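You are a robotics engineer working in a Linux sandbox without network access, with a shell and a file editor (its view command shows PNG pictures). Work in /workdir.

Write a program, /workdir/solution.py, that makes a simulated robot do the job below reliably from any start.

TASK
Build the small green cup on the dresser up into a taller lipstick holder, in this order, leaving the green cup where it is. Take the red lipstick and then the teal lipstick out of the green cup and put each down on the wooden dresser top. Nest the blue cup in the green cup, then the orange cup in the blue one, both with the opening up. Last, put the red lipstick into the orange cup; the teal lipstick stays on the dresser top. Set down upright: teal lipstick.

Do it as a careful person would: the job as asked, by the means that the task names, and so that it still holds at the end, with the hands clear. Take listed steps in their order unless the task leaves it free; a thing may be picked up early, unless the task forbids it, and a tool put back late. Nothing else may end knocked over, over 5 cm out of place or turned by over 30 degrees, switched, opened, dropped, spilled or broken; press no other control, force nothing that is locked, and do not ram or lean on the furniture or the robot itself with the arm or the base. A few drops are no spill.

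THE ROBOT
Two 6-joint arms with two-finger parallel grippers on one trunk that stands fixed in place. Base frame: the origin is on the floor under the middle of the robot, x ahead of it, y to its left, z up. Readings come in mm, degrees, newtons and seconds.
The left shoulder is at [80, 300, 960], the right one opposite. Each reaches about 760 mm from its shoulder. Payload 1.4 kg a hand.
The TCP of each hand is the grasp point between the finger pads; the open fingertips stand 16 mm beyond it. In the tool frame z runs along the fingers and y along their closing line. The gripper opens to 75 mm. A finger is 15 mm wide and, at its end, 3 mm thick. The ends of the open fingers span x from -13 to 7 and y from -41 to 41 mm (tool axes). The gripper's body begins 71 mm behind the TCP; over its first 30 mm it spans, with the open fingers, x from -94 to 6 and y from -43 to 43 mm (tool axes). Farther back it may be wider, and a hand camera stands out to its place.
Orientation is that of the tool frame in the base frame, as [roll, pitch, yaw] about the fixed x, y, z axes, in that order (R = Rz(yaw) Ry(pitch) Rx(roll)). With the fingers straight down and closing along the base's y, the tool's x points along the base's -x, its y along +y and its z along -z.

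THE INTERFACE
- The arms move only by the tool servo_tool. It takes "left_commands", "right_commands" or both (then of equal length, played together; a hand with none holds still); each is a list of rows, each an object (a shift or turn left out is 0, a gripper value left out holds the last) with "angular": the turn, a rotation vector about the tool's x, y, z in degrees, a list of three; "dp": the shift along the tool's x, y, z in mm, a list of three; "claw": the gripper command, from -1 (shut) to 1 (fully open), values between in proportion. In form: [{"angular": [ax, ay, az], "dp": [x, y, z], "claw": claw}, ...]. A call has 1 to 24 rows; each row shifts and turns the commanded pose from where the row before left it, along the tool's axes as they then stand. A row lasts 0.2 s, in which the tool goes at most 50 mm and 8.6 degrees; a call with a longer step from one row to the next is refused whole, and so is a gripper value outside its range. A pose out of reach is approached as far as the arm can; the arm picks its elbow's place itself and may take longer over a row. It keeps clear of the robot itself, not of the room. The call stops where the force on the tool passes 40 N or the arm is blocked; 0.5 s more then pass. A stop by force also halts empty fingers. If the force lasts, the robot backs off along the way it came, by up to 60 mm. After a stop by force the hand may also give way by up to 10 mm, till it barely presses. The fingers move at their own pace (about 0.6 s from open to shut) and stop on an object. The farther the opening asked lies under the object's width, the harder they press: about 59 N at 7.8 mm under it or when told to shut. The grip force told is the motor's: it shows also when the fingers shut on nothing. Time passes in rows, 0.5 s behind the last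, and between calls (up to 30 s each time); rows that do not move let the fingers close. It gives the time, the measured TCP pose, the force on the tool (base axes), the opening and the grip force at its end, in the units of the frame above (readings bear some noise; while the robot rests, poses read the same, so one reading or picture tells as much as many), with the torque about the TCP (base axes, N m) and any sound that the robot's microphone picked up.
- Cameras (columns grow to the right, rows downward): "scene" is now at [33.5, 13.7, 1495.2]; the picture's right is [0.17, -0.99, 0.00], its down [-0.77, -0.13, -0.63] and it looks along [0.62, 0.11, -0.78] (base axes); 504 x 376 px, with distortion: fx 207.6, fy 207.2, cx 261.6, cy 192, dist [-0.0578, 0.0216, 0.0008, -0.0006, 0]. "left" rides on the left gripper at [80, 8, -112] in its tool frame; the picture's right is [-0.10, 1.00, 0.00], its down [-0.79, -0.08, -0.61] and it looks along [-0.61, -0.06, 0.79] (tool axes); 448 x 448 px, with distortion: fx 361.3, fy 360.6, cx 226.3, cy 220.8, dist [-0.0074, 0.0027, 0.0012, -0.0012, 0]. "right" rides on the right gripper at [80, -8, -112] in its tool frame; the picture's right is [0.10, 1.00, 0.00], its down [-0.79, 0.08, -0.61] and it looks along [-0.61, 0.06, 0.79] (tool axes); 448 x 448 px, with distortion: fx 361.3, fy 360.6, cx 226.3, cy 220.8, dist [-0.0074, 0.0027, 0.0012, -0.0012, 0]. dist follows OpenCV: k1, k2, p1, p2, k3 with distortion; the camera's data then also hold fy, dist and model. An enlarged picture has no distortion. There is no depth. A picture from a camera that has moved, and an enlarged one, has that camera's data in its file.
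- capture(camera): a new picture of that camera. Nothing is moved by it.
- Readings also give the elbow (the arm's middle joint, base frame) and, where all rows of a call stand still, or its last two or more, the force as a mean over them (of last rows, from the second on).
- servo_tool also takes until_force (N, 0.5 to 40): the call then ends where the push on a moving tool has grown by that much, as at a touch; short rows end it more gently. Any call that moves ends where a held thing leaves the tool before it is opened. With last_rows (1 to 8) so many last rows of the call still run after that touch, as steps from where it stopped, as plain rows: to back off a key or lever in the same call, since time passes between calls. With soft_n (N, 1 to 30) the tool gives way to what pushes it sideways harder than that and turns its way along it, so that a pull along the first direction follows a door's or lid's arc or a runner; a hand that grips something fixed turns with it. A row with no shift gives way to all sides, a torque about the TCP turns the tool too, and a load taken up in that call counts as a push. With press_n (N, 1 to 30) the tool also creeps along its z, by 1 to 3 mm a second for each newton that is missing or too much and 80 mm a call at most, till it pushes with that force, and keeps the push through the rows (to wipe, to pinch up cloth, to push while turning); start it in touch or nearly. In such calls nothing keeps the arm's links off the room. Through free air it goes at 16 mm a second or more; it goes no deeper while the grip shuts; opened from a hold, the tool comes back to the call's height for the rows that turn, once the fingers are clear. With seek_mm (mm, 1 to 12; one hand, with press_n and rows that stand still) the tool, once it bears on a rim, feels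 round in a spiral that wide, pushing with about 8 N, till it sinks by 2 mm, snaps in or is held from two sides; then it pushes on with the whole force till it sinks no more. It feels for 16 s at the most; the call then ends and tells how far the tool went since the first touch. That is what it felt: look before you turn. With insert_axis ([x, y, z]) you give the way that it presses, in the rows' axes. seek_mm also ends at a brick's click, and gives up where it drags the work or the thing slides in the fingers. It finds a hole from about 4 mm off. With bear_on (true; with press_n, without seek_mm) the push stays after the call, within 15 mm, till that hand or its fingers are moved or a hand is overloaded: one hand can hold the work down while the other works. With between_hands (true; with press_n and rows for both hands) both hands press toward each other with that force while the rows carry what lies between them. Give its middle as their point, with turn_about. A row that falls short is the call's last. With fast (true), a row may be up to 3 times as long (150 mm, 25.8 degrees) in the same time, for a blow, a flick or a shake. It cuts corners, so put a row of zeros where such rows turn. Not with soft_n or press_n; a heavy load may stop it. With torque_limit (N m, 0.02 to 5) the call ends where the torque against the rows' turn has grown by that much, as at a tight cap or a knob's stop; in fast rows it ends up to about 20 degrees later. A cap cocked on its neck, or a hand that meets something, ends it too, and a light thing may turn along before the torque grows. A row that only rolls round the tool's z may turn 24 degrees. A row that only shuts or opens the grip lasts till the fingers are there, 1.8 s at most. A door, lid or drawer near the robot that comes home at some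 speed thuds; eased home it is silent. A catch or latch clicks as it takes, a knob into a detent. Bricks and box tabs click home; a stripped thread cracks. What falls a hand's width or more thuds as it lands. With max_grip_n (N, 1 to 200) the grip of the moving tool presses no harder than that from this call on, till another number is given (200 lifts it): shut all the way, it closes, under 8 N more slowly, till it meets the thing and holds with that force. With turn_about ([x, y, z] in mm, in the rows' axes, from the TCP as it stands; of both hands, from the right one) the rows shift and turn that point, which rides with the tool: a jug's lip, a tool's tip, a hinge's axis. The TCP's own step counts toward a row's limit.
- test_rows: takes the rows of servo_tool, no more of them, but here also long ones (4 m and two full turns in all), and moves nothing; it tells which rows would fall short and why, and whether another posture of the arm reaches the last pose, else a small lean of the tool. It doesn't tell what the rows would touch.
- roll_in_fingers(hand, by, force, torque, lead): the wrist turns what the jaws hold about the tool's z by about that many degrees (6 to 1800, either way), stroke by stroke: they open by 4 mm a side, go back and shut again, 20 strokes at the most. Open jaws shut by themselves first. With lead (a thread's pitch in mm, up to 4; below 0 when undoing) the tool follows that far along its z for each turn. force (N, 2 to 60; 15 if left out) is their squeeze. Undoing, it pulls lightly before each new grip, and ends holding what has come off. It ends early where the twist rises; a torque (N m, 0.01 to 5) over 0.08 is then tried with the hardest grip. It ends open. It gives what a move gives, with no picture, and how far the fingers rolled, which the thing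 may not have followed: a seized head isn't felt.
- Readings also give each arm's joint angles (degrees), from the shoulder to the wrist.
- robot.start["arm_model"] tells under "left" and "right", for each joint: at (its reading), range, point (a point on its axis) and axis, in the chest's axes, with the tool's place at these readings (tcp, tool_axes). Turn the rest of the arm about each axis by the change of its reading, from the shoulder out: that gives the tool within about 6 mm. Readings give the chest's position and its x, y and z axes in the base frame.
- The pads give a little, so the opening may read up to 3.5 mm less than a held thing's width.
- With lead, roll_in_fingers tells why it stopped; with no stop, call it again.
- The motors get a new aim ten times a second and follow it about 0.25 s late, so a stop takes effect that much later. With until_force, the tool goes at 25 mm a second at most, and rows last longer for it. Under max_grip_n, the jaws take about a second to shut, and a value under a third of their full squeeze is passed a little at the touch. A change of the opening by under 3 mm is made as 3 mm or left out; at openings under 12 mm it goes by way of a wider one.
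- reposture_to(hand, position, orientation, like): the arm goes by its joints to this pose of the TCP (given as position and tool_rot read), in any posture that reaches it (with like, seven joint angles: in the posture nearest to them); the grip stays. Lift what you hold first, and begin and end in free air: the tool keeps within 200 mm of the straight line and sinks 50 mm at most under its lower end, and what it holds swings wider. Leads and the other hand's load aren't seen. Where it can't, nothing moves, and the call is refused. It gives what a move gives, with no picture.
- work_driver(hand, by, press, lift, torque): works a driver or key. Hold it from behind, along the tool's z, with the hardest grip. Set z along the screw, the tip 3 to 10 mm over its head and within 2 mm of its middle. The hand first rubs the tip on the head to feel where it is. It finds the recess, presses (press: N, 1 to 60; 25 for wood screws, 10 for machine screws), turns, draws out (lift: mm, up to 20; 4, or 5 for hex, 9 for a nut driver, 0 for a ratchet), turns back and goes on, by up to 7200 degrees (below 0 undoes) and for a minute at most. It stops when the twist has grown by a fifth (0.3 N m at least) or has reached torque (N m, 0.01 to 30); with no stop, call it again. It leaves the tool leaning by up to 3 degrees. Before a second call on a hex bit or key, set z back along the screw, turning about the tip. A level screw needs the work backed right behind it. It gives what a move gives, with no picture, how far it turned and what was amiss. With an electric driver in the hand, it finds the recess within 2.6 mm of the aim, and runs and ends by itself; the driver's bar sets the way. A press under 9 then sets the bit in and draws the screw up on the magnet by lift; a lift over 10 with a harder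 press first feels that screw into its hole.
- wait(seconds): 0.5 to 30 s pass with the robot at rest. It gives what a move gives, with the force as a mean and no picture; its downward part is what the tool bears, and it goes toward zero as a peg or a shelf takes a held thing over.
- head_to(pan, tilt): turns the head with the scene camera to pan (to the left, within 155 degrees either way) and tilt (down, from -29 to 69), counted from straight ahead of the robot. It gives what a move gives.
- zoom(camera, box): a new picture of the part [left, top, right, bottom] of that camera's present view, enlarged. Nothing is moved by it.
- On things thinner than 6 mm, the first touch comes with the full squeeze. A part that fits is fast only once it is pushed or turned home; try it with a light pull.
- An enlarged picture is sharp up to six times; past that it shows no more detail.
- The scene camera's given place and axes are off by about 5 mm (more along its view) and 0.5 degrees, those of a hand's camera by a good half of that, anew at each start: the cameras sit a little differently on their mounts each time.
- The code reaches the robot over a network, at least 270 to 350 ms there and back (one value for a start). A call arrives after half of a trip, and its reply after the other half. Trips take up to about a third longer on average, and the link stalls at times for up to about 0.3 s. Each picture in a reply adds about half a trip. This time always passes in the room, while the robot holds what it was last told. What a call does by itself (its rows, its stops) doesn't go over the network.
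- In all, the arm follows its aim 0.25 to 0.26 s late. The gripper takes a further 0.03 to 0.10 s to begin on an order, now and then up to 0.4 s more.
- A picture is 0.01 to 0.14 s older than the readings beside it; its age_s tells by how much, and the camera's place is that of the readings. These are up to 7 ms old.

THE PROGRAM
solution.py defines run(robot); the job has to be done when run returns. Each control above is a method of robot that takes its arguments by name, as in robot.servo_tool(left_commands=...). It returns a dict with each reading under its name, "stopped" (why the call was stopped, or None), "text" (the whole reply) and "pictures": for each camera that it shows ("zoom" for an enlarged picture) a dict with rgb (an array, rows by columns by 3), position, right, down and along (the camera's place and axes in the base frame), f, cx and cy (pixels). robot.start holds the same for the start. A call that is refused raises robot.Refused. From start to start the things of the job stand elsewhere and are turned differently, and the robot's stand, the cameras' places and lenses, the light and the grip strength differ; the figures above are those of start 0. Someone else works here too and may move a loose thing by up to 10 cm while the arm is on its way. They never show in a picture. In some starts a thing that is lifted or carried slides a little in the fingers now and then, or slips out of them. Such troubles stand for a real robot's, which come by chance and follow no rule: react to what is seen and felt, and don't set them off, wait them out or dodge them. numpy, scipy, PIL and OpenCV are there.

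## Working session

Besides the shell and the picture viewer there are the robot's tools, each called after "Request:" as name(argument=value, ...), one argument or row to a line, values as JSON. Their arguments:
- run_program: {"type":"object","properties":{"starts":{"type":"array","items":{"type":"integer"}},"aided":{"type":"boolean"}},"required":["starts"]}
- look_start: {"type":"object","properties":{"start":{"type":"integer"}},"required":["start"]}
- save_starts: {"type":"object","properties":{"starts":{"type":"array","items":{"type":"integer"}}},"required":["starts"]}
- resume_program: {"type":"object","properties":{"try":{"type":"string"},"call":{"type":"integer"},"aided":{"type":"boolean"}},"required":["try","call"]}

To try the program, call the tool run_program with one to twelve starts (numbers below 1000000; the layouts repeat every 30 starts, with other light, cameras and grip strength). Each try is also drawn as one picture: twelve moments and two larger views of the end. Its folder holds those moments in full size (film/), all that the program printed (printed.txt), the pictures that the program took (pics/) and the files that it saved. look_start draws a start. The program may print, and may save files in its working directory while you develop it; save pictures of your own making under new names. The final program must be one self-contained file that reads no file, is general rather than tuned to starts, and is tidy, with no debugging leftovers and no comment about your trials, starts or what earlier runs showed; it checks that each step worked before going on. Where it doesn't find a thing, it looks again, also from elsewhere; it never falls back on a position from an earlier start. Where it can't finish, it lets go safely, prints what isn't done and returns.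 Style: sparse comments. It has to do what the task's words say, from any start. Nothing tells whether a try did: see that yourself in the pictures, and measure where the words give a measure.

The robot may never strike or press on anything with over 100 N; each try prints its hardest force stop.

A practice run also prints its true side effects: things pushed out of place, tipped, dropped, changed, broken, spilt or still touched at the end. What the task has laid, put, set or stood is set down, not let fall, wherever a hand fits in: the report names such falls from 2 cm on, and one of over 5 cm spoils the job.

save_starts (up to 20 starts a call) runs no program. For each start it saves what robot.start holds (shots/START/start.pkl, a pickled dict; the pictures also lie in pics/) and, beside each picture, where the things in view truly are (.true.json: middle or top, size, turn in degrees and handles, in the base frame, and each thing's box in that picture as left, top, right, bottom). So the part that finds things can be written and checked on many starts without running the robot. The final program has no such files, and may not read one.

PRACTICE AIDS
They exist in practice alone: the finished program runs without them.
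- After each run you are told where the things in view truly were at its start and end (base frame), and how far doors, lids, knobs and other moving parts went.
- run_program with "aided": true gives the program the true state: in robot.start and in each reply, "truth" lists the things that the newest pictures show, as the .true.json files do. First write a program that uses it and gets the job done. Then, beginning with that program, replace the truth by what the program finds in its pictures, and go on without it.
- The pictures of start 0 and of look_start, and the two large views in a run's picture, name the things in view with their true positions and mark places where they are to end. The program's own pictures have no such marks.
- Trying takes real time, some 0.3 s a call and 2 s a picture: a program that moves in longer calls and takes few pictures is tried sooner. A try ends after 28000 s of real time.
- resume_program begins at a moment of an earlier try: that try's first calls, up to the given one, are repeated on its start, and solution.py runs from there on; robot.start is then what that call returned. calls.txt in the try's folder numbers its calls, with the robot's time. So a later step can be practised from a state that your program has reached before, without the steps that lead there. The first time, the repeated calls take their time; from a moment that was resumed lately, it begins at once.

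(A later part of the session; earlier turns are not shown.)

```bash
cd /workdir/dev; cat p3_hand.py p4_arm.py
```

```text
# A finger's edge as the hand camera sees it and its corners, in tool axes, y counted from its pad.
FINGER_EDGE = np.array([(-27, 0.6, -7.7), (-5.8, 0.1, 16.3), (4.9, 0.4, 17.3), (4.9, 3.3, 17.3), (4.9, 7.8, -7.7)])
FINGER_CORNERS = np.array([(-7, -0.5, 17.5), (6, -0.5, 18), (6, 4, 18), (-7, 4, 17.5), (6, 3, -62), (6, 28, -62),
                           (-80, 2, -62), (-80, 28, -62)])
BODY_CORNERS = np.array([(x, y, z) for x in (-94, 4) for y in (-60, 60) for z in (-100, -60)])


def fingers_at(points, opening):
    return [(points + [0, opening / 2, 0]) * [1, side, 1] for side in (-1, 1)]


def true_mount(view, mount, opening):
    """Corrects the camera's place on the hand by where the fingertips appear; None if they are not clear."""
    view.pose = mount
    edge = np.vstack([a + (b - a) * (np.arange(n)[:, None] + 0.5) / n
                      for a, b, n in zip(FINGER_EDGE, FINGER_EDGE[1:], (14, 8, 5, 16))])
    span = np.arange(-22, 22.1, 0.5)
    shifts = np.stack(np.meshgrid(span, span), axis=-1).reshape(-1, 1, 2)
    slopes, found = [], []
    for side, points in zip((-1, 1), fingers_at(edge, opening)):
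        here = view.pixels(points)
        normal = unit(np.gradient(here, axis=0))[:, ::-1] * [side, -side]
        outer, inner = (view.sample(view.lab[..., 0], here + k * normal + shifts) for k in (1.2, -1.2))
        score = np.clip(outer - inner, -5, 25).mean(axis=1)
        if score.max() < 9:
            return None
        found.append(shifts[score.argmax(), 0])
        slopes.append((view.pixels(points[22] + np.eye(3)) - here[22]).T)
    offset = np.linalg.lstsq(np.vstack(slopes), np.concatenate(found), rcond=None)[0]
    if norm(np.vstack(slopes) @ offset - np.concatenate(found)) > 3:
        return None
    return mount.shifted(-offset)


def read_pose(reply, side):
    return Pose(reply[f"{side}_position"],
                Rotation.from_euler("xyz", reply[f"{side}_tool_rot"], degrees=True).as_matrix())


ERROR_DOUBT = np.diag(np.r_[np.radians([1, 1, 1.5, 2, 2.5, 3]), 7, 7, 3]) ** 2


class Arm:
    """One arm. Its poses are where the hand truly is, as far as the hand camera has shown."""

    def __init__(self, robot, side, cast):
        self.robot, self.side, self.cast = robot, side, cast
        self.note(robot.start)
        model, joints = robot.start["arm_model"][side], [0, 1, 3, 4, 5, 6]
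        chest = Pose(robot.start["chest position"], np.array(robot.start["chest axes"]).T)
        points, axes = chest.apply(model["point"])[joints], np.array(model["axis"])[joints] @ chest.axes.T
        tool = chest @ Pose(model["tcp"], np.array(model["tool_axes"]).T)
        wrist = points[4] + axes[4] * ((points[5] - points[4]) @ axes[4])
        self.base = np.r_[points[0, :2], points[1, 2]]
        self.links = [norm(b - a) for a, b in zip([self.base, *points[1:4]], [*points[1:4], wrist])]
        self.wrist = tool.inverse().apply(wrist)
        angles, _, own_axes = self.posture(tool.p, tool.axes)
        signs = np.sign((own_axes * axes).sum(axis=1))
        room = np.array(model["range"])[joints] - np.array(model["at"])[joints, None]
        self.limits = np.sort(angles[:, None] + signs[:, None] * room, axis=1)
        # What the readings miss: an angle at each joint, and a shift between the arm and the head camera.
        self.error = np.r_[np.radians([0, -0.3, -0.5, -1, 0, 0]), 0, 0, 0]
        self.error_doubt, self.last_look, self.has_looked = ERROR_DOUBT, self.read, False
        # Each joint trails its command by its sag, and by its friction in the sense of its last motion (degrees).
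        self.sag, self.friction, self.sense = np.zeros(6), np.array([0.2, 0.8, 0.6, 0.6, 0.35, 0.3]), np.zeros(6)
        self.command, self.adrift = self.read, False
        view = View(robot.start["pictures"][side])
        self.given_mount = self.read.inverse() @ view.pose
        self.mount = true_mount(view, self.given_mount, self.opening)
        self.held, self.strays = None, []
        self.rest = Pose([300, self.base[1] * 1.15, TABLE + 110], tool_axes(np.sign(self.base[1]) * 5, 25))

    def note(self, reply):
        self.read, self.opening = read_pose(reply, self.side), reply[f"{self.side}_opening"]

    @property
    def pose(self):
        return self.read.displaced(self.error_map(self.read) @ self.error)

    def posture(self, p, axes):
        """Angles, places and axes of the joints for tool poses; the elbow's angle goes past 0 out of reach."""
        def dot(a, b):
            return (a * b).sum(axis=-1)

        def in_plane(elevation):
            return out * np.cos(elevation)[..., None] + UP * np.sin(elevation)[..., None]

        offset, upper, fore, palm = self.links
        x, z, wrist = axes[..., 0], axes[..., 2], p + axes @ self.wrist
        out = unit((wrist - self.base) * [1, 1, 0])
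        side = np.cross(UP, out)
        pitch = np.arctan2(z[..., 2], dot(z, out))
        shoulder, cuff = self.base + offset * out, wrist - palm * in_plane(pitch)
        cosine = (dot(cuff - shoulder, cuff - shoulder) - upper ** 2 - fore ** 2) / (2 * upper * fore)
        bend = np.arccos(np.clip(cosine, -1, 1))
        lift = (np.arctan2(cuff[..., 2] - shoulder[..., 2], dot(cuff - shoulder, out))
                + np.arctan2(fore * np.sin(bend), upper + fore * np.cos(bend)))
        swivel = np.cross(side, in_plane(pitch))
        angles = [np.arctan2(out[..., 1], out[..., 0]), lift, 3 * np.maximum(cosine - 1, 0) - bend, pitch - lift + bend,
                  -np.arcsin(np.clip(dot(z, side), -1, 1)), np.arctan2(dot(np.cross(swivel, x), z), dot(swivel, x))]
        places = [self.base + 0 * out, shoulder, shoulder + upper * in_plane(lift), cuff, wrist, wrist]
        return (np.degrees(np.stack(angles, axis=-1)), np.stack(places, axis=-2),
                np.stack([UP + 0 * out, -side, -side, -side, swivel, z], axis=-2))

    def spare_reach(self, angles):
        """By how many mm the arm could still stretch."""
        elbow = np.radians(angles[..., 2])
        return sum(self.links[1:3]) * np.where(elbow < 0, 1 - np.cos(elbow / 2), -elbow / 12)

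    def strain(self, p, axes):
        """A cost of tool poses that grows as joints near their ends or the elbow straightens."""
        angles = self.posture(p - self.error[6:], axes)[0] - np.degrees(self.error[:6])
        room = np.minimum(angles - self.limits[:, 0], self.limits[:, 1] - angles).min(axis=-1)
        return shortfall(room - 4, 10) + risk(self.spare_reach(angles), 42, 10) + 0.15 * (angles[..., 4] / 60) ** 2

    def error_map(self, pose):
        _, places, axes = self.posture(pose.p, pose.axes)
        return np.hstack([np.vstack([np.cross(axes, pose.p - places).T, axes.T]), np.eye(6, 3)])

    def as_read(self, pose):
        read = pose
        for _ in range(4):
            read = pose.displaced(-self.error_map(read) @ self.error)
        return read

    def angles(self, pose):
        return self.posture(pose.p, pose.axes)[0]

    def command_for(self, read):
        return read.displaced(self.error_map(read)[:, :6] @ np.radians(self.sag + self.friction * self.sense))

    def within_reach(self, read):
        angles, places, _ = self.posture(read.p, read.axes)
        return read.shifted(max(5 - self.spare_reach(angles), 0) * unit(places[1] - places[3]))

    def move(self, waypoints, pace=25, learn=True):
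        """Takes the hand through the waypoints, easing in and out of each leg; pace is in mm a row."""
        rows, pose = [], self.read
        for goal in (self.within_reach(self.as_read(waypoint)) for waypoint in waypoints):
            start, parts = pose, np.linspace(0, 1, 21)
            shift, degrees = start.gap(goal)
            # Joints that turn fast trail unevenly, which takes the hand off its line.
            swing = np.abs(np.diff([self.angles(start.toward(goal, part))[1:4] for part in parts], axis=0)).max(axis=1)
            times = np.r_[0, np.cumsum(np.maximum(7 * swing, max(shift, 4.5 * degrees, 1e-3) / 20))] / pace
            count = int(np.ceil(times[-1]))
            steps = np.ones(count) if count < 3 else np.r_[0.3, 0.7, np.ones(count - 2), 0.7, 0.3]
            for part in np.interp(np.cumsum(steps) / steps.sum(), times / times[-1], parts):
                before, pose = self.angles(pose), start.toward(goal, part)
                self.sense = np.clip(self.sense + (self.angles(pose) - before) / 0.12, -1, 1)
                rows += self.rows_to(self.command_for(pose))
        for first in range(0, len(rows), 24):
            reply = self.robot.servo_tool(**{f"{self.side}_commands": rows[first:first + 24]})
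            self.note(reply)
            stopped = reply["stopped"] or next((key for key in reply if "out of reach" in key), None)
            if stopped:
                self.note(self.robot.wait(seconds=0.5))
                self.command, self.adrift = self.command_for(self.read), True
                raise Setback(f"the {self.side} arm was stopped ({stopped})")
        if self.adrift and len(rows) > 2:
            # A stop leaves the command unknown; in free air it shows in where the hand comes to rest.
            self.command, self.adrift = self.command_for(self.read), False
        elif learn:
            miss = np.clip(self.angles(pose) - self.angles(self.read), -1, 1) * self.sense ** 2
            self.sag = np.clip(self.sag + 0.25 * miss, -2, 2)
            self.friction = np.clip(self.friction + 0.25 * miss * self.sense, 0.05, 2)

    def rows_to(self, command):
        start, rows = self.command, []
        shift, degrees = start.gap(command)
        count = int(max(shift / 48, degrees / 8.3)) + 1
        for i in range(count):
            pose = start.toward(command, (i + 1) / count)
            step, self.command = self.command.inverse() @ pose, pose
            rows.append({"dp": step.p.tolist(), "angular": np.degrees(turn_vector(step.axes)).tolist()})
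        return rows

    def miss(self, pose):
        """How far the hand is off the pose, in mm; its height counts for less, its turn for 1 mm a degree."""
        return max(norm((pose.p - self.pose.p) * [1, 1, 0.6]), pose.gap(self.pose)[1])

    def home_in(self, pose, pace=10):
        for attempt in range(4):
            if self.miss(pose) > 1.2 + 0.25 * attempt:
                self.move([pose], pace)

    def lower(self, depth):
        """Sinks by that much in small steps, or till the load bears on something and the joints stall."""
        start = self.pose
        heights = [start.p[2]]
        for way in np.arange(2.5, depth + 10, 2.5):
            if heights[-1] < start.p[2] - depth + 1:
                break
            self.move([start.shifted(-way * UP)], learn=False)
            heights.append(self.pose.p[2])
            if len(heights) > 2 and heights[-3] - heights[-1] < 2.2 and heights[-1] > start.p[2] - way + 3:
                self.move([self.pose], learn=False)
                break

    def holding_at(self, middle):
        """The pose, turned as little as may be, in which the held thing stands upright with its middle there."""
        axes = self.pose.axes
        axes = turn_onto(axes @ self.held.axis, UP) @ axes
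        return Pose(middle - axes @ self.held.middle, axes)

    def grip(self, opening, **options):
        rows = [{"claw": float(np.clip(opening / 37.5 - 1, -1, 1))}]
        self.note(self.robot.servo_tool(**{f"{self.side}_commands": rows}, **options))

    def is_holding(self):
        """Whether the load is still between the fingers, which shut further once it is gone."""
        self.note(self.robot.wait(seconds=1))
        return self.held is not None and abs(self.opening - 2 * self.held.radius + 3) < 9

    def view(self):
        """A picture of the hand camera, placed in tool axes, with the hand itself masked."""
        view = View(self.robot.capture(camera=self.side)["pictures"][self.side], self.cast)
        self.read = view.pose @ self.given_mount.inverse()
        if self.mount is None and self.opening > 70:
            self.mount = true_mount(view, self.given_mount, self.opening)
        view.pose = self.mount or self.given_mount
        for corners in [*fingers_at(FINGER_CORNERS, self.opening), BODY_CORNERS]:
            view.hide(corners)
        return view

    def look(self, things, focus=()):
        """Learns from a picture where the hand and what it holds truly are.

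        Tells whether the things in focus are about where they were thought; None if they are out of sight.
        Other things that ought to show plainly and do not are noted as strays.
        """
        view, self.strays = self.view(), []
        hand, mount = self.pose, view.pose
        if self.held:
            self.find_held(view, [thing.moved(hand.inverse()) for thing in things])
        shift, degrees = self.read.gap(self.last_look)
        loosen = min(0.25 + shift / 400 + degrees / 60, 1.0)
        error_doubt = self.error_doubt + np.diag(np.r_[np.radians([0.4, 0.4, 0.5, 1, 1, 1]), 2, 2, 2] * loosen) ** 2
        error_map = self.error_map(self.read)
        play = error_map @ error_doubt @ error_map.T

        def besides(group):
            load = [self.held.moved(view.pose @ mount.inverse())] if self.held else []
            return [thing for thing in things if thing.name not in {t.name for t in group}] + load

        def fit(group, reaches):
            return view.fit(group, besides(group), hand, mount, play, reaches)

        view.pose = hand @ mount
        in_sight = [thing for thing in things if view.outline_count(thing, besides([])) > 25]
        main = [thing for thing in in_sight if thing in focus] if focus else in_sight[:1]
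        if not main:
            return None
        pixel = view.pixels(main[0].middle)
        blur = view.f[0] * np.sqrt(np.trace(play[:3, :3])) / norm(main[0].middle - view.pose.p)
        shift = view.best_shift(main, besides(main), reach=float(np.clip(4 * blur, 24, 90)))
        depth = view.pose.inverse().apply(main[0].middle)[2]
        view.pose = view.pose.shifted((view.rays(pixel) - view.rays(pixel + shift)) * depth)
        group = [copy.copy(thing) for thing in main]
        matches = fit(group, (12, 9, 7, 5, 4, 3, 3))
        scores = np.array([0.6 * share + 0.4 * view.overlap(thing, besides(group) + [t for t in group if t is not thing])
                           for thing, (share, _) in zip(group, matches)])
        sizes = np.array([view.outline_count(thing, besides(group) + group) for thing in group]) + 1e-6
        twist = hand.twist_to(view.pose @ mount.inverse())
        surprise = twist @ np.linalg.solve(play, twist)
        self.last = scores, surprise, sizes
        if scores @ sizes / sizes.sum() < 0.5 or (scores[sizes > 60] < 0.35).any() or surprise > 40:
            return False
        rest = [copy.copy(thing) for thing in in_sight if thing not in main]
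        if rest:
            before = view.pose, view.covariance
            wider = [copy.copy(thing) for thing in group] + rest
            more = fit(wider, (20, 14, 9, 6, 4, 3, 3))
            if min(share for share, _ in more[len(main):]) > 0.4 and more[0][0] > matches[0][0] - 0.1:
                group = wider
            else:
                view.pose, view.covariance = before
                self.strays = [thing.name for thing in in_sight if thing not in main
                               and view.outline_count(thing, besides([])) > 60
                               and view.overlap(thing, besides([thing])) < 0.3]
        for thing, fitted in zip(main, group):
            thing.middle, thing.axis = fitted.middle, fitted.axis
        gain = error_doubt @ error_map.T @ np.linalg.inv(play)
        self.error = self.error + gain @ hand.twist_to(view.pose @ mount.inverse())
        self.error_doubt = error_doubt - gain @ (play - view.covariance[-6:, -6:]) @ gain.T
        self.last_look, self.has_looked = self.read, True
        return True

    def find_held(self, view, others):
        """Takes the held thing to be where it was in the fingers, unless the picture shows that it has slid."""
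        steady, slid = self.held.with_doubt([0.7, 0.5, 0.7], 0.5), self.held.with_doubt([6, 1, 6], [2, 8, 2])
        pixel, depth = view.pixels(slid.middle), view.pose.inverse().apply(slid.middle)[2]
        shift = view.best_shift([slid], others, reach=40, step=2)
        slid.middle = slid.middle + (view.rays(pixel + shift) - view.rays(pixel)) * depth * [1, 0, 1]
        (steady_share, _), = view.fit([steady], others, reaches=(5, 4, 3, 3))
        (slid_share, _), = view.fit([slid], others, reaches=(16, 12, 9, 7, 5, 4, 3, 3))
        self.last_held = steady_share, slid_share, angle(steady.axis, slid.axis), norm(steady.middle - slid.middle)
        if max(steady_share, slid_share) < 0.3:
            raise Setback(f"the {steady.name} one is not seen in the hand")
        self.held = slid if slid_share > steady_share + (0.06 if slid.name in CUPS else 0.15) else steady
```

```bash
cd /workdir/dev; cat p5_survey.py p6_plan.py
```

```text
def placed(name, middle, axis=UP, holder=None):
    """A thing at rest, with the doubt that goes with the way it rests."""
    thing = Thing(name, middle, axis)
    thing.holder = holder
    if holder:
        thing.doubt = doubt([8, 8, 1], 8) if name in LIPSTICKS else doubt([2, 2, 8], 4)
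    else:
        thing.doubt = doubt([10, 10, 0.3], 0.2) if abs(thing.axis[2]) > 0.9 else doubt([10, 10, 0.3], [1, 1, 15])
    return thing


def lying(name, place, azimuth):
    thing = Thing(name, place)
    taper = (thing.radius - thing.foot_radius) / thing.height
    return placed(name, [*place[:2], TABLE + thing.radius - taper * thing.height / 2], heading(azimuth) + taper * UP)


def stands_free(thing, others):
    """Whether a thing that is said to rest on the dresser keeps out of the others."""
    core = thing.middle + np.outer([-0.4, 0, 0.4], thing.axis) * thing.height
    return bool(thing.holder) or all(other.distance(core).min() > 0.4 * thing.radius for other in others)


def patches(view, shape):
    """The middle and the upper end, in pixels, of each patch that has the thing's colour and about its size."""
    mask = cv2.morphologyEx(view.masks[shape.name].astype(np.uint8), cv2.MORPH_OPEN, np.ones((3, 3), np.uint8))
    labels, _ = ndimage.label(ndimage.binary_closing(mask, np.ones((5, 5))))
    size = shape.radius * view.f[0] / norm(view.at_height(view.size / 2, TABLE) - view.pose.p)
    core, around = (cv2.GaussianBlur(mask.astype(np.float32), (0, 0), size * k) for k in (0.55, 1.3))
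    fullness = core - around
    peaks = np.argwhere((fullness == ndimage.maximum_filter(fullness, int(1.2 * size) + 2)) & (fullness > 0.06))
    pixels = np.argwhere(labels)
    for peak in sorted(peaks, key=lambda at: -fullness[tuple(at)])[:10]:
        near = pixels[np.linalg.norm(pixels - peak, axis=1) < 0.75 * size * shape.height / shape.radius]
        owners = labels[tuple(near.T)]
        if len(owners):
            rows, columns = near[owners == np.bincount(owners).argmax()].T
            middle = np.array([columns.mean(), rows.mean()])
            crown = np.array([columns[rows <= rows.min() + 1.3 * size].mean(), rows.min() + 0.72 * size])
            yield middle, crown
            if shape.name in CUPS and norm(middle - peak[::-1]) > 0.2 * size:
                yield peak[::-1], crown


def guesses(view, name, found, near=None):
    """Ways in which the thing could rest under the patches of its colour, the likeliest first."""
    shape = Thing(name, np.zeros(3))
    filled = {cup.holder for cup in found if cup.name in CUPS}
    cups = [cup for cup in found if cup.name in CUPS and cup.lean < 30 and cup.name not in filled]
    options = [placed(name, cup.seat(name), cup.axis, cup.name) for cup in cups if (name, cup.name) in SEAT]
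    inset = (shape.height - CAP_LENGTH) / 2 * (name in LIPSTICKS)
    for middle, crown in patches(view, shape):
        place = view.at_height(middle, TABLE + 30)
        if not 380 < place[0] < 950 or abs(place[1]) > 600 or (near is not None and norm(place - near) > 90):
            continue
        options.append(placed(name, view.at_height(middle, TABLE + shape.height / 2 + inset) - inset * UP))
        if name in CUPS:
            options.append(placed(name, options[-1].middle, -UP))
        else:
            options.append(placed(name, view.at_height(crown, TABLE + shape.height) - UP * shape.height / 2))
            for cup in cups:
                top = view.at_height(crown, cup.seat(name)[2] + shape.height / 2)
                for foot in (top - UP * shape.height, cup.seat(name) - UP * shape.height / 2):
                    if norm((top - cup.middle)[:2]) < 55 and norm((foot - cup.middle)[:2]) < 20:
                        options.append(placed(name, (top + foot) / 2, top - foot, cup.name))
        for azimuth in range(0, 360, 20):
            options.append(lying(name, view.at_height(middle, TABLE + shape.radius) - inset * heading(azimuth), azimuth))
    options = [option for option in options if stands_free(option, found)]
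    scores = [view.overlap(option, found, cells=24) + 0.1 * (option.lean < 30) + 0.1 * bool(option.holder)
              for option in options]
    return [options[i] for i in np.argsort(scores)[::-1] if scores[i] > 0.2]


def find(name, found, overview, closer, expected=None):
    """The thing and the view that shows it, or None. `closer` gives a good view of a rough guess."""
    unknown = set(PROFILES) - {name, *(thing.name for thing in found)}
    overview.hide_colours(unknown, name)
    known = [placed(name, expected.middle, expected.axis, expected.holder)] if expected else []
    known = [guess for guess in known if guess.holder in (None, *(cup.name for cup in found))
             and overview.overlap(guess, found) > 0.2]
    tried, best, best_score = [], None, 0.6
    for rough in known + guesses(overview, name, found):
        if len(tried) == 5 or best_score > 0.75:
            break
        if any(norm(rough.middle - place) < 70 for place in tried):
            continue
        tried.append(rough.middle)
        view = closer(rough)
        view.hide_colours(unknown, name)
        options = guesses(view, name, found, rough.middle)
        upright, fallen = ([option for option in options if (option.lean < 30) == kind][:4] for kind in (True, False))
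        for guess in [rough] * (rough in known) + upright + fallen:
            if name in CUPS and not guess.holder:
                shift = view.best_shift([guess], found, reach=24, step=2)
                guess.middle = view.at_height(view.pixels(guess.middle) + shift, guess.middle[2])
            (share, count), = view.fit([guess], found, reaches=(12, 8, 5, 4, 3))
            score = 0.5 * share + 0.5 * view.overlap(guess, found) + 0.05 * (guess.lean < 30)
            if score > best_score and count > 10 and stands_free(guess, found):
                best, best_score = (guess, view), score
    return best


def refine(thing, view, found):
    """Fits the thing once more, now that all that may hide it is known."""
    view.hide_colours((), thing.name)
    if thing.name in LIPSTICKS and thing.lean < 11:
        # So slight a lean cannot last.
        thing.middle, thing.axis = thing.top - UP * thing.height / 2, UP
        thing.doubt = doubt([5, 5, 1], 0.2)
    view.fit([thing], [other for other in found if other is not thing], reaches=(5, 4, 3, 3))
    thing.doubt = 2 * view.covariance[:6, :6] + doubt([1.5, 1.5, 0.5], 0.3)


class Ground:
    """The dresser top as the head camera shows it: bare wood, and room that other things may fill."""
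    CELL = 5.0
    LOW = np.array([350.0, -550.0, TABLE])

    def __init__(self, view, things):
        x, y, z = (low + self.CELL * np.arange(n) for low, n in zip(self.LOW, (110, 230, 44)))
        points = np.stack(np.meshgrid(x, y, z, indexing="ij"), axis=-1)
        light = view.lab[..., 0]
        cable = light < 0.57 * ndimage.grey_closing(light, 7)
        bare = (view.masks["wood"] & ~cable & (light > 0.4 * np.median(light[view.masks["wood"]]))).astype(np.uint8)
        for thing in things:
            hull = cv2.convexHull(view.pixels(thing.corners()).astype(np.int32))
            cv2.fillConvexPoly(bare, hull, 1)
            cv2.polylines(bare, [hull], True, 1, 9)
        bare = cv2.morphologyEx(bare, cv2.MORPH_OPEN, np.ones((3, 3), np.uint8))
        free = view.sample(bare, view.pixels(points).reshape(len(x), -1, 2)).reshape(points.shape[:3]) > 0.5
        wood = free[..., 0]
        runs = ndimage.minimum_filter1d(wood, 9, axis=0)
        self.edge = float(np.median(x[runs.argmax(axis=0)[runs.any(axis=0)]]))
        on_top = (x > self.edge + 5)[:, None]
        filled = np.logical_and.accumulate(~free, axis=2) & on_top[..., None]
        self.room = ndimage.distance_transform_edt(~filled) * self.CELL
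        self.bare = ndimage.distance_transform_edt(wood & on_top) * self.CELL
        self.places = points[:, :, 0]

    def lookup(self, field, points):
        index = np.round((points[..., :field.ndim] - self.LOW[:field.ndim]) / self.CELL).astype(int)
        return field[tuple(np.moveaxis(np.clip(index, 0, np.array(field.shape) - 1), -1, 0))]

    def height(self, points):
        """How far the points are from the dresser top and the handles below it."""
        gaps = [np.stack([self.edge - out - points[..., 0], points[..., 2] - top]) for out, top in ((12, TABLE), (55, TABLE - 30))]
        return np.min([np.hypot(*np.maximum(gap, 0)) + np.minimum(gap.max(axis=0), 0) for gap in gaps], axis=0)


class Head:
    def __init__(self, robot, cast):
        self.robot, self.cast = robot, cast
        self.shift, self.aim, self.wide, self.views = None, None, None, []

    def turn_to(self, pan, tilt):
        if self.aim != (pan, tilt):
            self.robot.head_to(pan=pan, tilt=tilt)
            self.robot.wait(seconds=0.5)
            self.wide = View(self.robot.capture(camera="scene")["pictures"]["scene"])
            self.aim = (pan, tilt)

    def zoom(self, point, width):
        half = np.array([width, width * self.wide.size[1] / self.wide.size[0]]) / 2
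        middle = np.clip(self.wide.pixels(point), half, self.wide.size - half)
        box = [int(v) for v in np.r_[middle - half, middle + half]]
        view = View(self.robot.zoom(camera="scene", box=box)["pictures"]["zoom"], self.cast)
        if self.shift is not None:
            view.pose = view.pose.shifted(self.shift)
        return view

    def closer(self, thing):
        for view in self.views:
            if (np.abs(view.pixels(thing.corners()) - view.size / 2) < view.size / 2 - 25).all():
                return view
        self.views.append(self.zoom(thing.middle, 84))
        return self.views[-1]

    def survey(self, names, expected):
        """Finds the things, and gives the first overview too. What is not found is sought further to the sides."""
        found, views_of, overviews = [], {}, []
        for pan, tilt in ((3, 48), (25, 50), (-25, 50)):
            self.turn_to(pan, tilt)
            overviews.append(self.zoom(heading(pan) * 620 + UP * TABLE, 250))
            self.views = []
            for name in names:
                result = name not in views_of and find(name, found, overviews[-1], self.closer, expected.get(name))
                if result:
                    found.append(result[0])
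                    views_of[name] = result[1]
            if self.shift is None:
                self.calibrate(found, views_of, overviews + self.views)
            if len(found) == len(names):
                break
        for thing in found:
            refine(thing, views_of[thing.name], found)
        return {thing.name: thing for thing in found}, overviews[0]

    def calibrate(self, found, views_of, views):
        """Corrects the camera's distance from the dresser top by the sizes at which the cups appear."""
        shifts = []
        for cup in found:
            if cup.name in CUPS and cup.lean < 5 and not cup.holder:
                view, loose = views_of[cup.name], cup.with_doubt(20, 0.2)
                view.fit([loose], [other for other in found if other is not cup], reaches=(5, 4, 3, 3))
                ray = loose.middle - view.pose.p
                shifts.append(ray / ray[2] * (cup.middle[2] - loose.middle[2]))
        self.shift = np.median(shifts, axis=0) if shifts else np.zeros(3)
        for view in views:
            view.pose = view.pose.shifted(self.shift)
        for thing in found:
            ray = thing.middle + self.shift - views[0].pose.p
            thing.middle = thing.middle + self.shift - ray / ray[2] * self.shift[2]


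PLATE = [(6, 17.5), (6, 10), (6, 2), (6, -8), (6, -20), (6, -35), (6, -50), (0, 17.3), (-6, 17),
         (-12, 10), (-19, 1), (-27, -8), (-43, -26), (-60, -45)]
# Rows of x, y, z in tool axes, a radius, the clearance wanted and what a touch costs.
BODY = np.array([(x, y, z, 0, 20, 12) for x in (-94, -45, 5) for y in (-58, -20, 20, 58) for z in (-62, -100)]
                + [(80, 0, -113, 17, 24, 15), (45, 0, -108, 12, 22, 12), (-44, 0, -135, 40, 20, 12),
                   (-44, 0, -190, 45, 20, 12)])
STANDOFF = 60.0


def finger_points(narrow, wide):
    """Points, as in BODY, on fingers that sweep between the two openings."""
    return np.array([(x, side * y, z, 0, 3 + (17.5 - z) / 10, 0.6) for x, z in PLATE for side in (-1, 1)
                     for y in np.linspace(narrow / 2, wide / 2 + np.interp(z, (-62, -8, 17), (25, 8, 3.3)),
                                          2 + int((wide - narrow) / 16))])


def travel_points(opening, held):
    """Points, as in BODY, on the hand and its load, with the wider berth that longer moves need."""
    points = np.vstack([BODY, finger_points(opening, opening)] + [(*p, 0, 16, 12) for p in (held.corners(8) if held else ())])
    return np.column_stack([points[:, :4], points[:, 4] + 8, np.maximum(points[:, 5], 8)])


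def grasps(thing):
    """Tool poses that take the thing by its top end, and what each costs for being a slight hold."""
    bites, depths = ((9,), (12, 16, 20)) if thing.name in CUPS else ((3, 6, 9), (11, 16, 22))
    spin, tilt, bite, depth = (v.ravel() for v in np.meshgrid(
        np.radians(np.arange(0, 360, 7.5)), np.radians(np.arange(15, 81, 5)), bites, depths))
    ahead, sin, cos = thing.ring(spin), np.sin(tilt)[:, None], np.cos(tilt)[:, None]
    y, z = np.cross(thing.axis, ahead), ahead * sin - thing.axis * cos
    p = thing.top + thing.axis * (6 * sin + 17.5 * cos - depth[:, None]) + ahead * (bite[:, None] - 6 * cos - 17 * sin)
    slight = 0.6 * ((bites[-1] - bite) / 6) ** 2 + 0.6 * ((depths[-1] - depth) / 11) ** 2
    return p, np.stack([np.cross(y, z), y, z], axis=-1), np.round(np.degrees(tilt)), slight


def ways_out(axes):
    """Directions in which open fingers may leave a thing: straight back, and two steeper ones."""
    return [unit(steep * UP - axes[..., 2]) for steep in (0, 0.7, 2.5)]


class Planner:
    """Rates tool poses by the arm's reach and by the room that hand and load keep."""

    def __init__(self, things, ground, bad_grasps):
        self.things, self.ground, self.bad_grasps = things, ground, bad_grasps

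    def others(self, name):
        return [thing for thing in self.things.values() if thing.name != name]

    def cost(self, arm, p, axes, points, things):
        cost = arm.strain(p, axes)
        good = cost < 15
        world = p[good, None] + points[:, :3] @ np.swapaxes(axes[good], 1, 2)
        radius, want, harm = points[:, 3:].T
        room = self.ground.lookup(self.ground.room, world) - 2 - radius
        gaps = [thing.distance(world) - radius for thing in things]
        gaps += [self.ground.height(world) - radius, np.maximum(room, world[..., 2] - radius - TABLE - 30)]
        cost[good] += sum(risk(gap, want, harm).max(axis=1, initial=0) for gap in gaps)
        cost[good] += np.minimum(shortfall(room, want), 1).max(axis=1, initial=0)
        cost[~good] += 100
        return cost

    def way_costs(self, arm, p, axes, things):
        points = np.vstack([finger_points(75, 75), BODY])
        return np.array([0.15 * i + np.max([self.cost(arm, p + back * way, axes, points, things)
                                            for back in (14, 30, STANDOFF)], axis=0)
                         for i, way in enumerate(ways_out(axes))])

    def way_out(self, arm, pose, name):
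        return ways_out(pose.axes)[self.way_costs(arm, pose.p[None], pose.axes[None], self.others(name)).argmin()]

    def contact_cost(self, arm, p, axes, raised, thing, extra):
        """The cost of gripping or letting go of the thing at these poses, with the ways there and away."""
        others, width = self.others(thing.name), 2 * thing.radius
        cost = np.maximum(self.cost(arm, p, axes, np.vstack([finger_points(width, 75), BODY]), others),
                          self.cost(arm, *raised, np.vstack([finger_points(width, width), BODY]), others))
        some = np.argsort(cost + extra)[:200]
        total = np.full(len(p), np.inf)
        total[some] = np.maximum(cost[some], self.way_costs(arm, p[some], axes[some], others).min(axis=0))
        return total + extra

    def rise(self, thing):
        """How far the thing has to be lifted to come clear."""
        below = self.things[thing.holder].top[2] if thing.holder else TABLE + 5
        return below + 22 - thing.corners()[:, 2].min()

    def lifted(self, p, axes, thing):
        """The poses that lift the thing clear. Leaning a lipstick back on its way out of a cup saves reach."""
        leaning = axes @ turn([0, np.radians(-6 * (thing.name in LIPSTICKS and thing.holder is not None)), 0])
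        lever = leaning @ np.swapaxes(axes, -1, -2) @ (p - thing.foot)[..., None]
        return thing.foot + lever[..., 0] + self.rise(thing) * UP, leaning

    def picking(self, arm, p, axes, thing, extra):
        return self.contact_cost(arm, p, axes, self.lifted(p, axes, thing), thing, extra)

    def placing(self, arm, held, middles, extra, holder):
        """The best of the tool poses that stand the held thing upright at one of the middles, and its cost."""
        upright = turn_onto(held.axis, UP)
        facing = np.degrees(np.arctan2(*upright[1::-1, 2]))
        axes = turn(np.outer(np.radians(np.arange(-90, 91, 7.5) - facing), UP)) @ upright
        p = (middles[:, None] - axes @ held.middle).reshape(-1, 3)
        axes, extra = np.tile(axes, (len(middles), 1, 1)), np.repeat(extra, len(axes))
        some = np.argsort(arm.strain(p, axes) + extra)[:250]
        p, axes, goal = p[some], axes[some], placed(held.name, middles[0], UP, holder)
        cost = self.contact_cost(arm, p, axes, (p + self.rise(goal) * UP, axes), goal, extra[some])
        return Pose(p[cost.argmin()], axes[cost.argmin()]), cost.min()

    def transfer(self, arms, thing, middles, extra, holder):
        """The best arm, its pose for taking the thing and its pose for putting it down."""
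        p, axes, tilts, slight = grasps(thing)
        for bad in self.bad_grasps:
            if norm(bad.p - thing.top) < 35:
                slight = slight + 0.8 * np.exp(-(np.linalg.norm(axes[:, :, 2] - bad.axes[:, 2], axis=1) / 0.25) ** 2)
        options = []
        for arm in arms:
            cost = arm.strain(p, axes) + slight + 200
            some = cost < 210
            cost[some] = self.picking(arm, p[some], axes[some], thing, slight[some])
            for tilt in np.unique(tilts):
                i = np.argmin(np.where(tilts == tilt, cost, np.inf))
                options.append((cost[i], arm, Pose(p[i], axes[i])))
        best = (np.inf,)
        for cost, arm, pick in sorted(options, key=lambda option: option[0]):
            if cost < best[0]:
                put, more = self.placing(arm, thing.moved(pick.inverse()), middles, extra, holder)
                best = min(best, (cost + more, arm, pick, put), key=lambda option: option[0])
        return best

    def spots(self, thing, later=()):
        """Free places on the bare wood for the thing, and their costs; `later` are the moves to come."""
        ground = self.ground
        places = ground.places[::3, ::3].reshape(-1, 3)
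        way = np.linalg.norm((places - thing.middle)[:, :2], axis=1)
        margin = np.min([ground.lookup(ground.bare, places)]
                        + [other.distance(places + 20 * UP) for other in self.others(thing.name)], axis=0) - thing.radius
        good = (margin > 12) & (way < 350)
        if not good.any():
            raise Setback("there is no free place on the dresser top")
        middles = places[good] + UP * thing.height / 2
        cost = 2 * shortfall(margin[good], 50) + way[good] / 400
        shape = Thing(thing.name, np.zeros(3))
        for points in later:
            gap = shape.distance(points - middles[:, None]).min(axis=1)
            cost += np.minimum(shortfall(gap, 45), 1.5)
        some = np.argsort(cost)[:60]
        return middles[some], cost[some]

    def swept(self, arms, name, holder):
        """Points that hand and load will pass when that thing is put into that cup."""
        thing = self.things[name]
        _, _, pick, put = self.transfer(arms, thing, self.things[holder].seat(name)[None], [0], holder)
        points = np.vstack([BODY[:, :3], finger_points(75, 75)[::4, :3], thing.moved(pick.inverse()).corners(4)])
        poses = [pose.shifted(-back * pose.axes[:, 2]) for pose in (pick, put) for back in (0, STANDOFF)]
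        poses += [pick.toward(put, part).shifted(30 * UP) for part in np.linspace(0, 1, 7)]
        return np.vstack([pose.apply(points) for pose in poses])

    def shadow(self, eye):
        """Points that the finished stack will hide from the head camera."""
        corners = np.vstack([self.things["green"].corners(6) + height * UP for height in (0, 70)])
        points = np.vstack([corners + way * unit(corners - eye) for way in range(0, 200, 25)])
        return points[points[:, 2] > TABLE]

    def rate(self, arm, poses):
        return self.cost(arm, np.array([pose.p for pose in poses]), np.array([pose.axes for pose in poses]),
                         travel_points(arm.opening, arm.held), list(self.things.values()))

    def route(self, arm, goal):
        """Waypoints to the goal: straight there, or by way of higher places or ones nearer to the shoulder."""
        start = arm.pose
        level = max(start.p[2], goal.p[2])

        def via(end, rise, pull):
            return Pose([*(end.p - pull * unit((end.p - arm.base) * [1, 1, 0]))[:2], level + rise], end.axes)

        def leg_cost(a, b):
            length = max(a.gap(b)[0], 2 * a.gap(b)[1])
            count = int(length / 12) + 1
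            return length * (1 / 600 + self.rate(arm, [a.toward(b, (i + 0.5) / count) for i in range(count)]).mean() / 50)

        options = [(leg_cost(start, goal), [goal])]
        for rise in (0, 20, 45, 80, 130):
            firsts, lasts = ([via(end, rise, pull) for pull in (0, 30, 80)] for end in (start, goal))
            leave, arrive = [leg_cost(start, a) for a in firsts], [leg_cost(b, goal) for b in lasts]
            for i, j in ((0, 0), (1, 0), (0, 1), (1, 1), (2, 0), (0, 2), (2, 2)):
                options.append((leave[i] + leg_cost(firsts[i], lasts[j]) + arrive[j] + 0.05, [firsts[i], lasts[j], goal]))
            options += [(leave[i] + leg_cost(firsts[i], goal) + 0.02, [firsts[i], goal]) for i in (0, 1)]
            options += [(leg_cost(start, lasts[j]) + arrive[j] + 0.02, [lasts[j], goal]) for j in (0, 1)]
        return min(options, key=lambda option: option[0])[1]

    def lookout(self, arm, hover, cup):
        """A pose near the hovering one from which the hand camera sees the cup past the load."""
        ahead, side = unit(hover.axes[:, 2] * [1, 1, 0]), hover.axes[:, 1]
        offsets = (65, -65, 50, -50) if arm.held.name in CUPS else (35, -35)
        poses = [hover.shifted(y * side - back * ahead + up * UP) for y in offsets for back in (75, 55, 95) for up in (0, 20)]
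        start = arm.pose.p
        cost = self.rate(arm, poses) + [norm(pose.p - start) / 1000 + 0.02 * i for i, pose in enumerate(poses)]
        return poses[cost.argmin()]
```

```bash
cd /workdir/dev; cat p7_job.py wrap.py t24.py; python3 t24.py 014_start6006:42,48,51,69,71
```

```text
class Job:
    def __init__(self, robot):
        cast = colour_cast(robot.start["pictures"]["scene"]["rgb"])
        self.head = Head(robot, cast)
        # The hand cameras share the light, but not the head camera's own tint.
        self.arms = [Arm(robot, side, np.sqrt(cast)) for side in ("left", "right")]
        self.troubles = (Setback, robot.Refused)
        self.things, self.plan, self.bad_grasps = {}, None, []
        self.bound_for, self.wary = None, True

    def survey(self):
        self.things, overview = self.head.survey(PROFILES, self.things)
        self.plan = Planner(self.things, Ground(overview, self.things.values()), self.bad_grasps)
        for arm in self.arms:
            if len(self.things) < len(PROFILES):
                self.search(arm)
                self.plan.ground = Ground(overview, self.things.values())

    def search(self, arm):
        """Looks over the dresser top with a hand camera for what the head has not found."""
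        side = np.sign(arm.base[1])
        for y, azimuth in ((300, -5), (300, -35), (100, -10)):
            if len(self.things) < len(PROFILES):
                arm.move(self.plan.route(arm, Pose([450, side * y, TABLE + 210], tool_axes(side * azimuth, 22))))
                arm.look(list(self.things.values()))
                view = arm.view()
                view.pose = arm.pose @ view.pose
                for name in [name for name in PROFILES if name not in self.things]:
                    result = find(name, list(self.things.values()), view, lambda rough: view)
                    if result:
                        self.things[name] = result[0].with_doubt([5, 5, 0.5], 0.5)
        arm.move(self.plan.route(arm, arm.rest), pace=35)

    def steps_left(self):
        """Each thing that is still to be moved and the cup that it goes into, None standing for the dresser top."""
        missing = [name for name in PROFILES if name not in self.things]
        if missing:
            raise Setback(f"the {' and the '.join(missing)} one is not to be seen")
        red, teal, blue, orange = (self.things[name] for name in ("red", "teal", "blue", "orange"))
        nested = blue.holder == "green"
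        stacked = nested and orange.holder == "blue"
        filled = stacked and red.holder == "orange"
        steps = [("red", None, red.holder and not filled), ("teal", None, teal.holder or teal.lean > 10),
                 ("orange", None, orange.holder and not stacked), ("blue", "green", not nested),
                 ("orange", "blue", not stacked), ("red", "orange", not filled)]
        return [(name, cup) for name, cup, due in steps if due]

    def goals(self, thing, cup, avoid=()):
        """The places where the thing's middle may come to rest, and their costs."""
        if cup:
            return self.things[cup].seat(thing.name)[None], [0]
        later = [self.plan.swept(self.arms, name, "green") for name in ("blue", "orange", "red")
                 if name != thing.name and not self.things[name].holder]
        return self.plan.spots(thing, [*later, *avoid, self.plan.shadow(self.head.wide.pose.p)])

    def transfer(self, name, cup):
        thing = self.things[name]
        middles, extra = self.goals(thing, cup)
        cost, arm, pick, _ = self.plan.transfer(self.arms, thing, middles, extra, cup)
        if cost > 30:
            raise Setback(f"no hand can take the {name} one")
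        self.bound_for = cup
        self.bad_grasps.append(pick)
        self.take(arm, thing, pick)
        self.bad_grasps.pop()
        if cup:
            self.put_in(arm, self.things[cup])
        else:
            self.put_down(arm, middles, extra)
        self.wary = True

    def company(self, thing):
        """The thing, and whatever is in one stack with it."""
        def root(other):
            return root(self.things[other.holder]) if other.holder else other

        return [thing] + [other for other in self.plan.others(thing.name) if root(other) is root(thing)]

    def look(self, arm, thing=None):
        seen = arm.look(list(self.things.values()), self.company(thing) if thing else ())
        for other in self.arms:
            if not other.has_looked:
                other.error[6:] = arm.error[6:]
        if thing and seen is False:
            raise Setback(f"the {thing.name} one is not where it was")
        if self.wary and (arm.strays or seen is False):
            self.wary = False
            raise Setback("something does not stand where it did")
        return seen

    def take(self, arm, thing, pick):
        offset, way = pick.p - thing.top, self.plan.way_out(arm, pick, thing.name)

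        def goal(back):
            return Pose(thing.top + offset + back * way, pick.axes)

        def cost():
            return self.plan.picking(arm, goal(0).p[None], pick.axes[None], thing, 0)[0]

        planned = cost()
        arm.move(self.plan.route(arm, goal(STANDOFF + 10)))
        self.look(arm, thing)
        if cost() > 1.5 * planned + 1.5:
            raise Setback(f"the {thing.name} one is harder to reach than it seemed")
        arm.move([goal(28)], pace=15)
        self.look(arm, thing)
        for _ in range(4):
            arm.home_in(goal(0))
            self.look(arm, thing)
            if arm.miss(goal(0)) < 2:
                break
        arm.grip(0, max_grip_n=14 if thing.name in CUPS else 20)
        if abs(arm.opening - 2 * thing.radius + 2) > 6:
            raise Setback(f"the fingers have not closed on the {thing.name} one")
        raised = Pose(*self.plan.lifted(arm.pose.p, arm.pose.axes, thing))
        arm.held = thing.moved(arm.pose.inverse())
        arm.held.middle[1] = 0
        del self.things[thing.name]
        arm.move([raised.shifted(3 * UP)], pace=12)
        self.look(arm)

    def put_down(self, arm, middles, extra):
        put, _ = self.plan.placing(arm, arm.held, middles, extra, None)
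        middle = put.apply(arm.held.middle)
        arm.move(self.plan.route(arm, put.shifted(30 * UP)), pace=14)
        self.look(arm)
        arm.move([arm.holding_at(middle + 9 * UP)], pace=8)
        self.look(arm)
        self.let_go(arm, middle, None)

    def put_in(self, arm, cup):
        name = arm.held.name
        depth = (cup.top - cup.seat(name))[2] + arm.held.height / 2

        def hover():
            return self.plan.placing(arm, arm.held, cup.seat(name)[None], [0], cup.name)[0].shifted((depth + 18) * UP)

        arm.move(self.plan.route(arm, self.plan.lookout(arm, hover(), cup)), pace=14)
        if not self.look(arm, cup):
            raise Setback(f"the {cup.name} one is out of the hand camera's sight")
        arm.move(self.plan.route(arm, hover()), pace=12)
        for _ in range(4):
            arm.home_in(arm.holding_at(cup.seat(name) + (depth + 7) * UP))
            self.look(arm, cup)
            if arm.miss(arm.holding_at(cup.seat(name) + (depth + 7) * UP)) < (2 if name in CUPS else 4):
                break
        arm.move([arm.holding_at(cup.seat(name) + 8 * UP)], pace=6)
        self.look(arm)
        self.let_go(arm, cup.seat(name), cup.name)

    def let_go(self, arm, middle, holder):
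        name = arm.held.name
        arm.lower(arm.pose.apply(arm.held.middle)[2] - middle[2] + (-1 if holder else 8))
        if arm.pose.apply(arm.held.middle)[2] - middle[2] > 12:
            raise Setback(f"the {name} one has met something on its way down")
        arm.held = None
        arm.grip(75)
        self.things[name] = placed(name, middle, UP, holder)
        arm.move([arm.pose.shifted(STANDOFF * self.plan.way_out(arm, arm.pose, name))], pace=12)
        arm.move(self.plan.route(arm, arm.rest), pace=35)

    def unload(self, arm):
        """After a setback the load gets one more try at its cup, if that can be seen; else it is put down."""
        load, cup, self.bound_for = arm.held.moved(arm.pose), self.bound_for, None
        below = [thing.top[2] for thing in self.things.values()
                 if norm((thing.middle - load.foot)[:2]) < thing.radius + load.radius + 10]
        arm.move([arm.pose.shifted(max(max(below, default=TABLE) + 25 - load.foot[2], 0) * UP)], pace=10)
        seen, _ = self.head.survey([name for name in PROFILES if name in self.things], self.things)
        self.things.update(seen)
        if cup in seen and self.plan.placing(arm, arm.held, *self.goals(load, cup), cup)[1] < 15:
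            self.put_in(arm, seen[cup])
        else:
            self.put_down(arm, *self.goals(load, None, [load.corners()]))

    def withdraw(self, arm):
        """Takes the hand, empty, away from the dresser."""
        if arm.pose.gap(arm.rest)[0] < 40:
            return
        arm.error_doubt = ERROR_DOUBT
        if arm.is_holding():
            self.unload(arm)
        else:
            arm.held = None
            arm.grip(75)
            arm.move([arm.pose.shifted(30 * self.plan.way_out(arm, arm.pose, None))], pace=12)
            arm.move(self.plan.route(arm, arm.rest), pace=35)

    def advance(self):
        """Looks at what has been done and takes the next step. Tells whether there was none left."""
        for arm in self.arms:
            self.withdraw(arm)
        self.survey()
        steps = self.steps_left()
        if steps:
            self.transfer(*steps[0])
        return not steps

    def give_up(self):
        self.bound_for, self.wary = None, False
        for arm in self.arms:
            with contextlib.suppress(*self.troubles):
                self.withdraw(arm)
            with contextlib.suppress(*self.troubles):
                if arm.is_holding():
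                    arm.lower(arm.held.moved(arm.pose).foot[2] - TABLE + 10)
                    arm.held = None
                    self.withdraw(arm)
        try:
            self.survey()
            for name, cup in self.steps_left():
                print(f"Not done: putting the {name} one {f'into the {cup} cup' if cup else 'upright on the dresser top'}.")
        except self.troubles as trouble:
            print(f"Not done: the holder is not known to be complete, for {trouble}.")

    def work(self):
        for arm in self.arms:
            arm.move([arm.rest])
        setbacks = 0
        for _ in range(24):
            try:
                if self.advance():
                    return
                setbacks = 0
            except self.troubles as trouble:
                print(f"Looking again: {trouble}.")
                setbacks += 1
                if setbacks == 6:
                    break
        self.give_up()


def run(robot):
    Job(robot).work()




# ---- dev only
import pickle, traceback, time
_run = run
LOG, NOTES = [], []
class Spy:
    def __init__(s, robot): s._r = robot; s.start = robot.start; s.Refused = robot.Refused; s.n = 0; s.truth = robot.start.get('truth')
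    def __getattr__(s, name):
        def call(**kw):
            r = getattr(s._r, name)(**kw); s.n += 1
            LOG.append((name, kw, r))
            if r.get('truth'): s.truth = r['truth']
            if r.get('stopped'): print('STOP', s.n, r['stopped'])
            return r
        return call
def trace(cls, name, fmt):
    f = getattr(cls, name)
    def g(self, *a, **k):
        try:
            r = f(self, *a, **k)
        except Setback as e:
            print(f'  [{len(LOG)}] {name} setback: {e}', getattr(self, 'last', '') if name == 'look' else ''); raise
        t = fmt(self, r, *a, **k)
        if t: print(f'[{len(LOG)}] {t}')
        return r
    setattr(cls, name, g)
def r1(v): return np.round(np.asarray(v, float), 1).tolist()
def azt(P): z = P.axes[:, 2]; return f'{r1(P.p)} az {np.degrees(np.arctan2(z[1], z[0])):.0f} tilt {np.degrees(np.arccos(-z[2])):.0f}'
SCORES = {}
_find = find
def find(name, found, *a):
    r = _find(name, found, *a)
    if r:
        p, nn, f, w = r[1].edges(r[0], [r[0], *found], 3)
        SCORES[name] = 0.5 * r[1].overlap(r[0], found) + 0.5 * np.mean((w > 0) & (np.abs(((f - r[1].pixels(p)) * nn).sum(1)) < 1.5))
    return r
trace(Job, 'survey', lambda s, r: 'survey ' + ' '.join(f'{n}:{t.holder}{r1(t.middle)}/{t.lean:.0f}/{SCORES.get(n, 0):.2f}' for n, t in s.things.items()))
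trace(Job, 'take', lambda s, r, arm, thing, pick: f'took {thing.name} {arm.side} {azt(pick)} opening {arm.opening}')
trace(Job, 'let_go', lambda s, r, arm, m, h: f'let go at {r1(m)} in {h}')
SPY = [None]
def true_of(name):
    T = SPY[0].truth or []
    c = [t for t in T if t['name'] == ('dosing cup' if name == 'blue' else 'stacking cup' if name in CUPS else 'lid')]
    return c
def held_text(s):
    if not s.held: return ''
    h = s.held.moved(s.pose); t = f' held {r1(s.held.middle)} lean {h.lean:.1f} {np.round(s.last_held, 2).tolist()}'
    c = true_of(h.name); m = h.middle if h.name in CUPS else h.top - 24 * h.axis
    if c:
        k = min(c, key=lambda k: norm(k['centre'] - m)); t += f" TRUE-est {r1(k['centre'] - m)} tilt {k['tilt']}"
    return t
trace(Arm, 'look', lambda s, r, things, focus=(): f'  look {r} {azt(s.pose)} err {r1(s.pose.p - s.read.p)}' + (f' sc {np.round(s.last[0], 2).tolist()} chi {s.last[1]:.0f} n {s.last[2].round().tolist()}' if r is not None else '') + (f' STRAYS {s.strays}' if s.strays else '') + held_text(s))
trace(Arm, 'move', lambda s, r, w, pace=0, learn=True: learn and f'    move {len(w)} miss {r1(s.pose.p - w[-1].p)} {s.pose.gap(w[-1])[1]:.1f}')
_lower = Arm.lower
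def lower(s, depth):
    n = len(LOG); z = s.pose.p[2]; dz = z - s.read.p[2]
    r = _lower(s, depth)
    print(f'[{len(LOG)}]     lower of {depth:.1f}:', r1([l[2][s.side + '_position'][2] + dz - z for l in LOG[n:]]), 'middle', r1(s.pose.apply(s.held.middle)))
    return r
Arm.lower = lower
_print = print
TRACE = []
def print(*a, **k):
    TRACE.append(' '.join(map(str, a)))
    if type(SPY[0]._r).__name__ == 'Replay' or not TRACE[-1].lstrip().startswith('['): _print(len(LOG), *a)
def run(robot):
    spy = SPY[0] = Spy(robot)
    try:
        _run(spy)
    except Exception:
        print(traceback.format_exc())
    finally:
        if type(robot).__name__ != 'Replay':
            for _, _, r in LOG:
                for p in r.get('pictures', {}).values(): p['rgb'] = None
                r.pop('text', None)
            open('trace.txt', 'w').write('\n'.join(TRACE) + '\n')
            pickle.dump((dict(robot.start), LOG), open('log.pkl', 'wb'))
from dbg import *
col=dict(wood=(90,110,110),orange=(0,140,255),red=(0,0,255),green=(0,220,0),blue=(255,120,40),teal=(200,200,0))
ims=[]
for a in sys.argv[1:]:
    run,ns=a.split(':'); st,log=load2(run)
    first=next(l[2]['pictures']['zoom'] for l in log if l[0]=='zoom'); cast=colour_cast(first['rgb'])
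    for n in ns.split(','):
        for cam,p in log[int(n)-1][2].get('pictures',{}).items():
            hand=cam in('left','right'); v=View(p,cast**(0.55 if hand else 1))
            m=np.zeros_like(v.rgb)
            for k,c in col.items(): m[v.masks[k]]=c
            for im in (v.rgb[...,::-1],m):
                im=np.ascontiguousarray(im[::-1,::-1] if hand else im); im=cv2.resize(im,None,fx=.6,fy=.6,interpolation=cv2.INTER_AREA)
                cv2.putText(im,run[-4:]+':'+n,(3,14),0,0.5,(0,255,255),1); ims.append(im)
sheet(ims,6)
```

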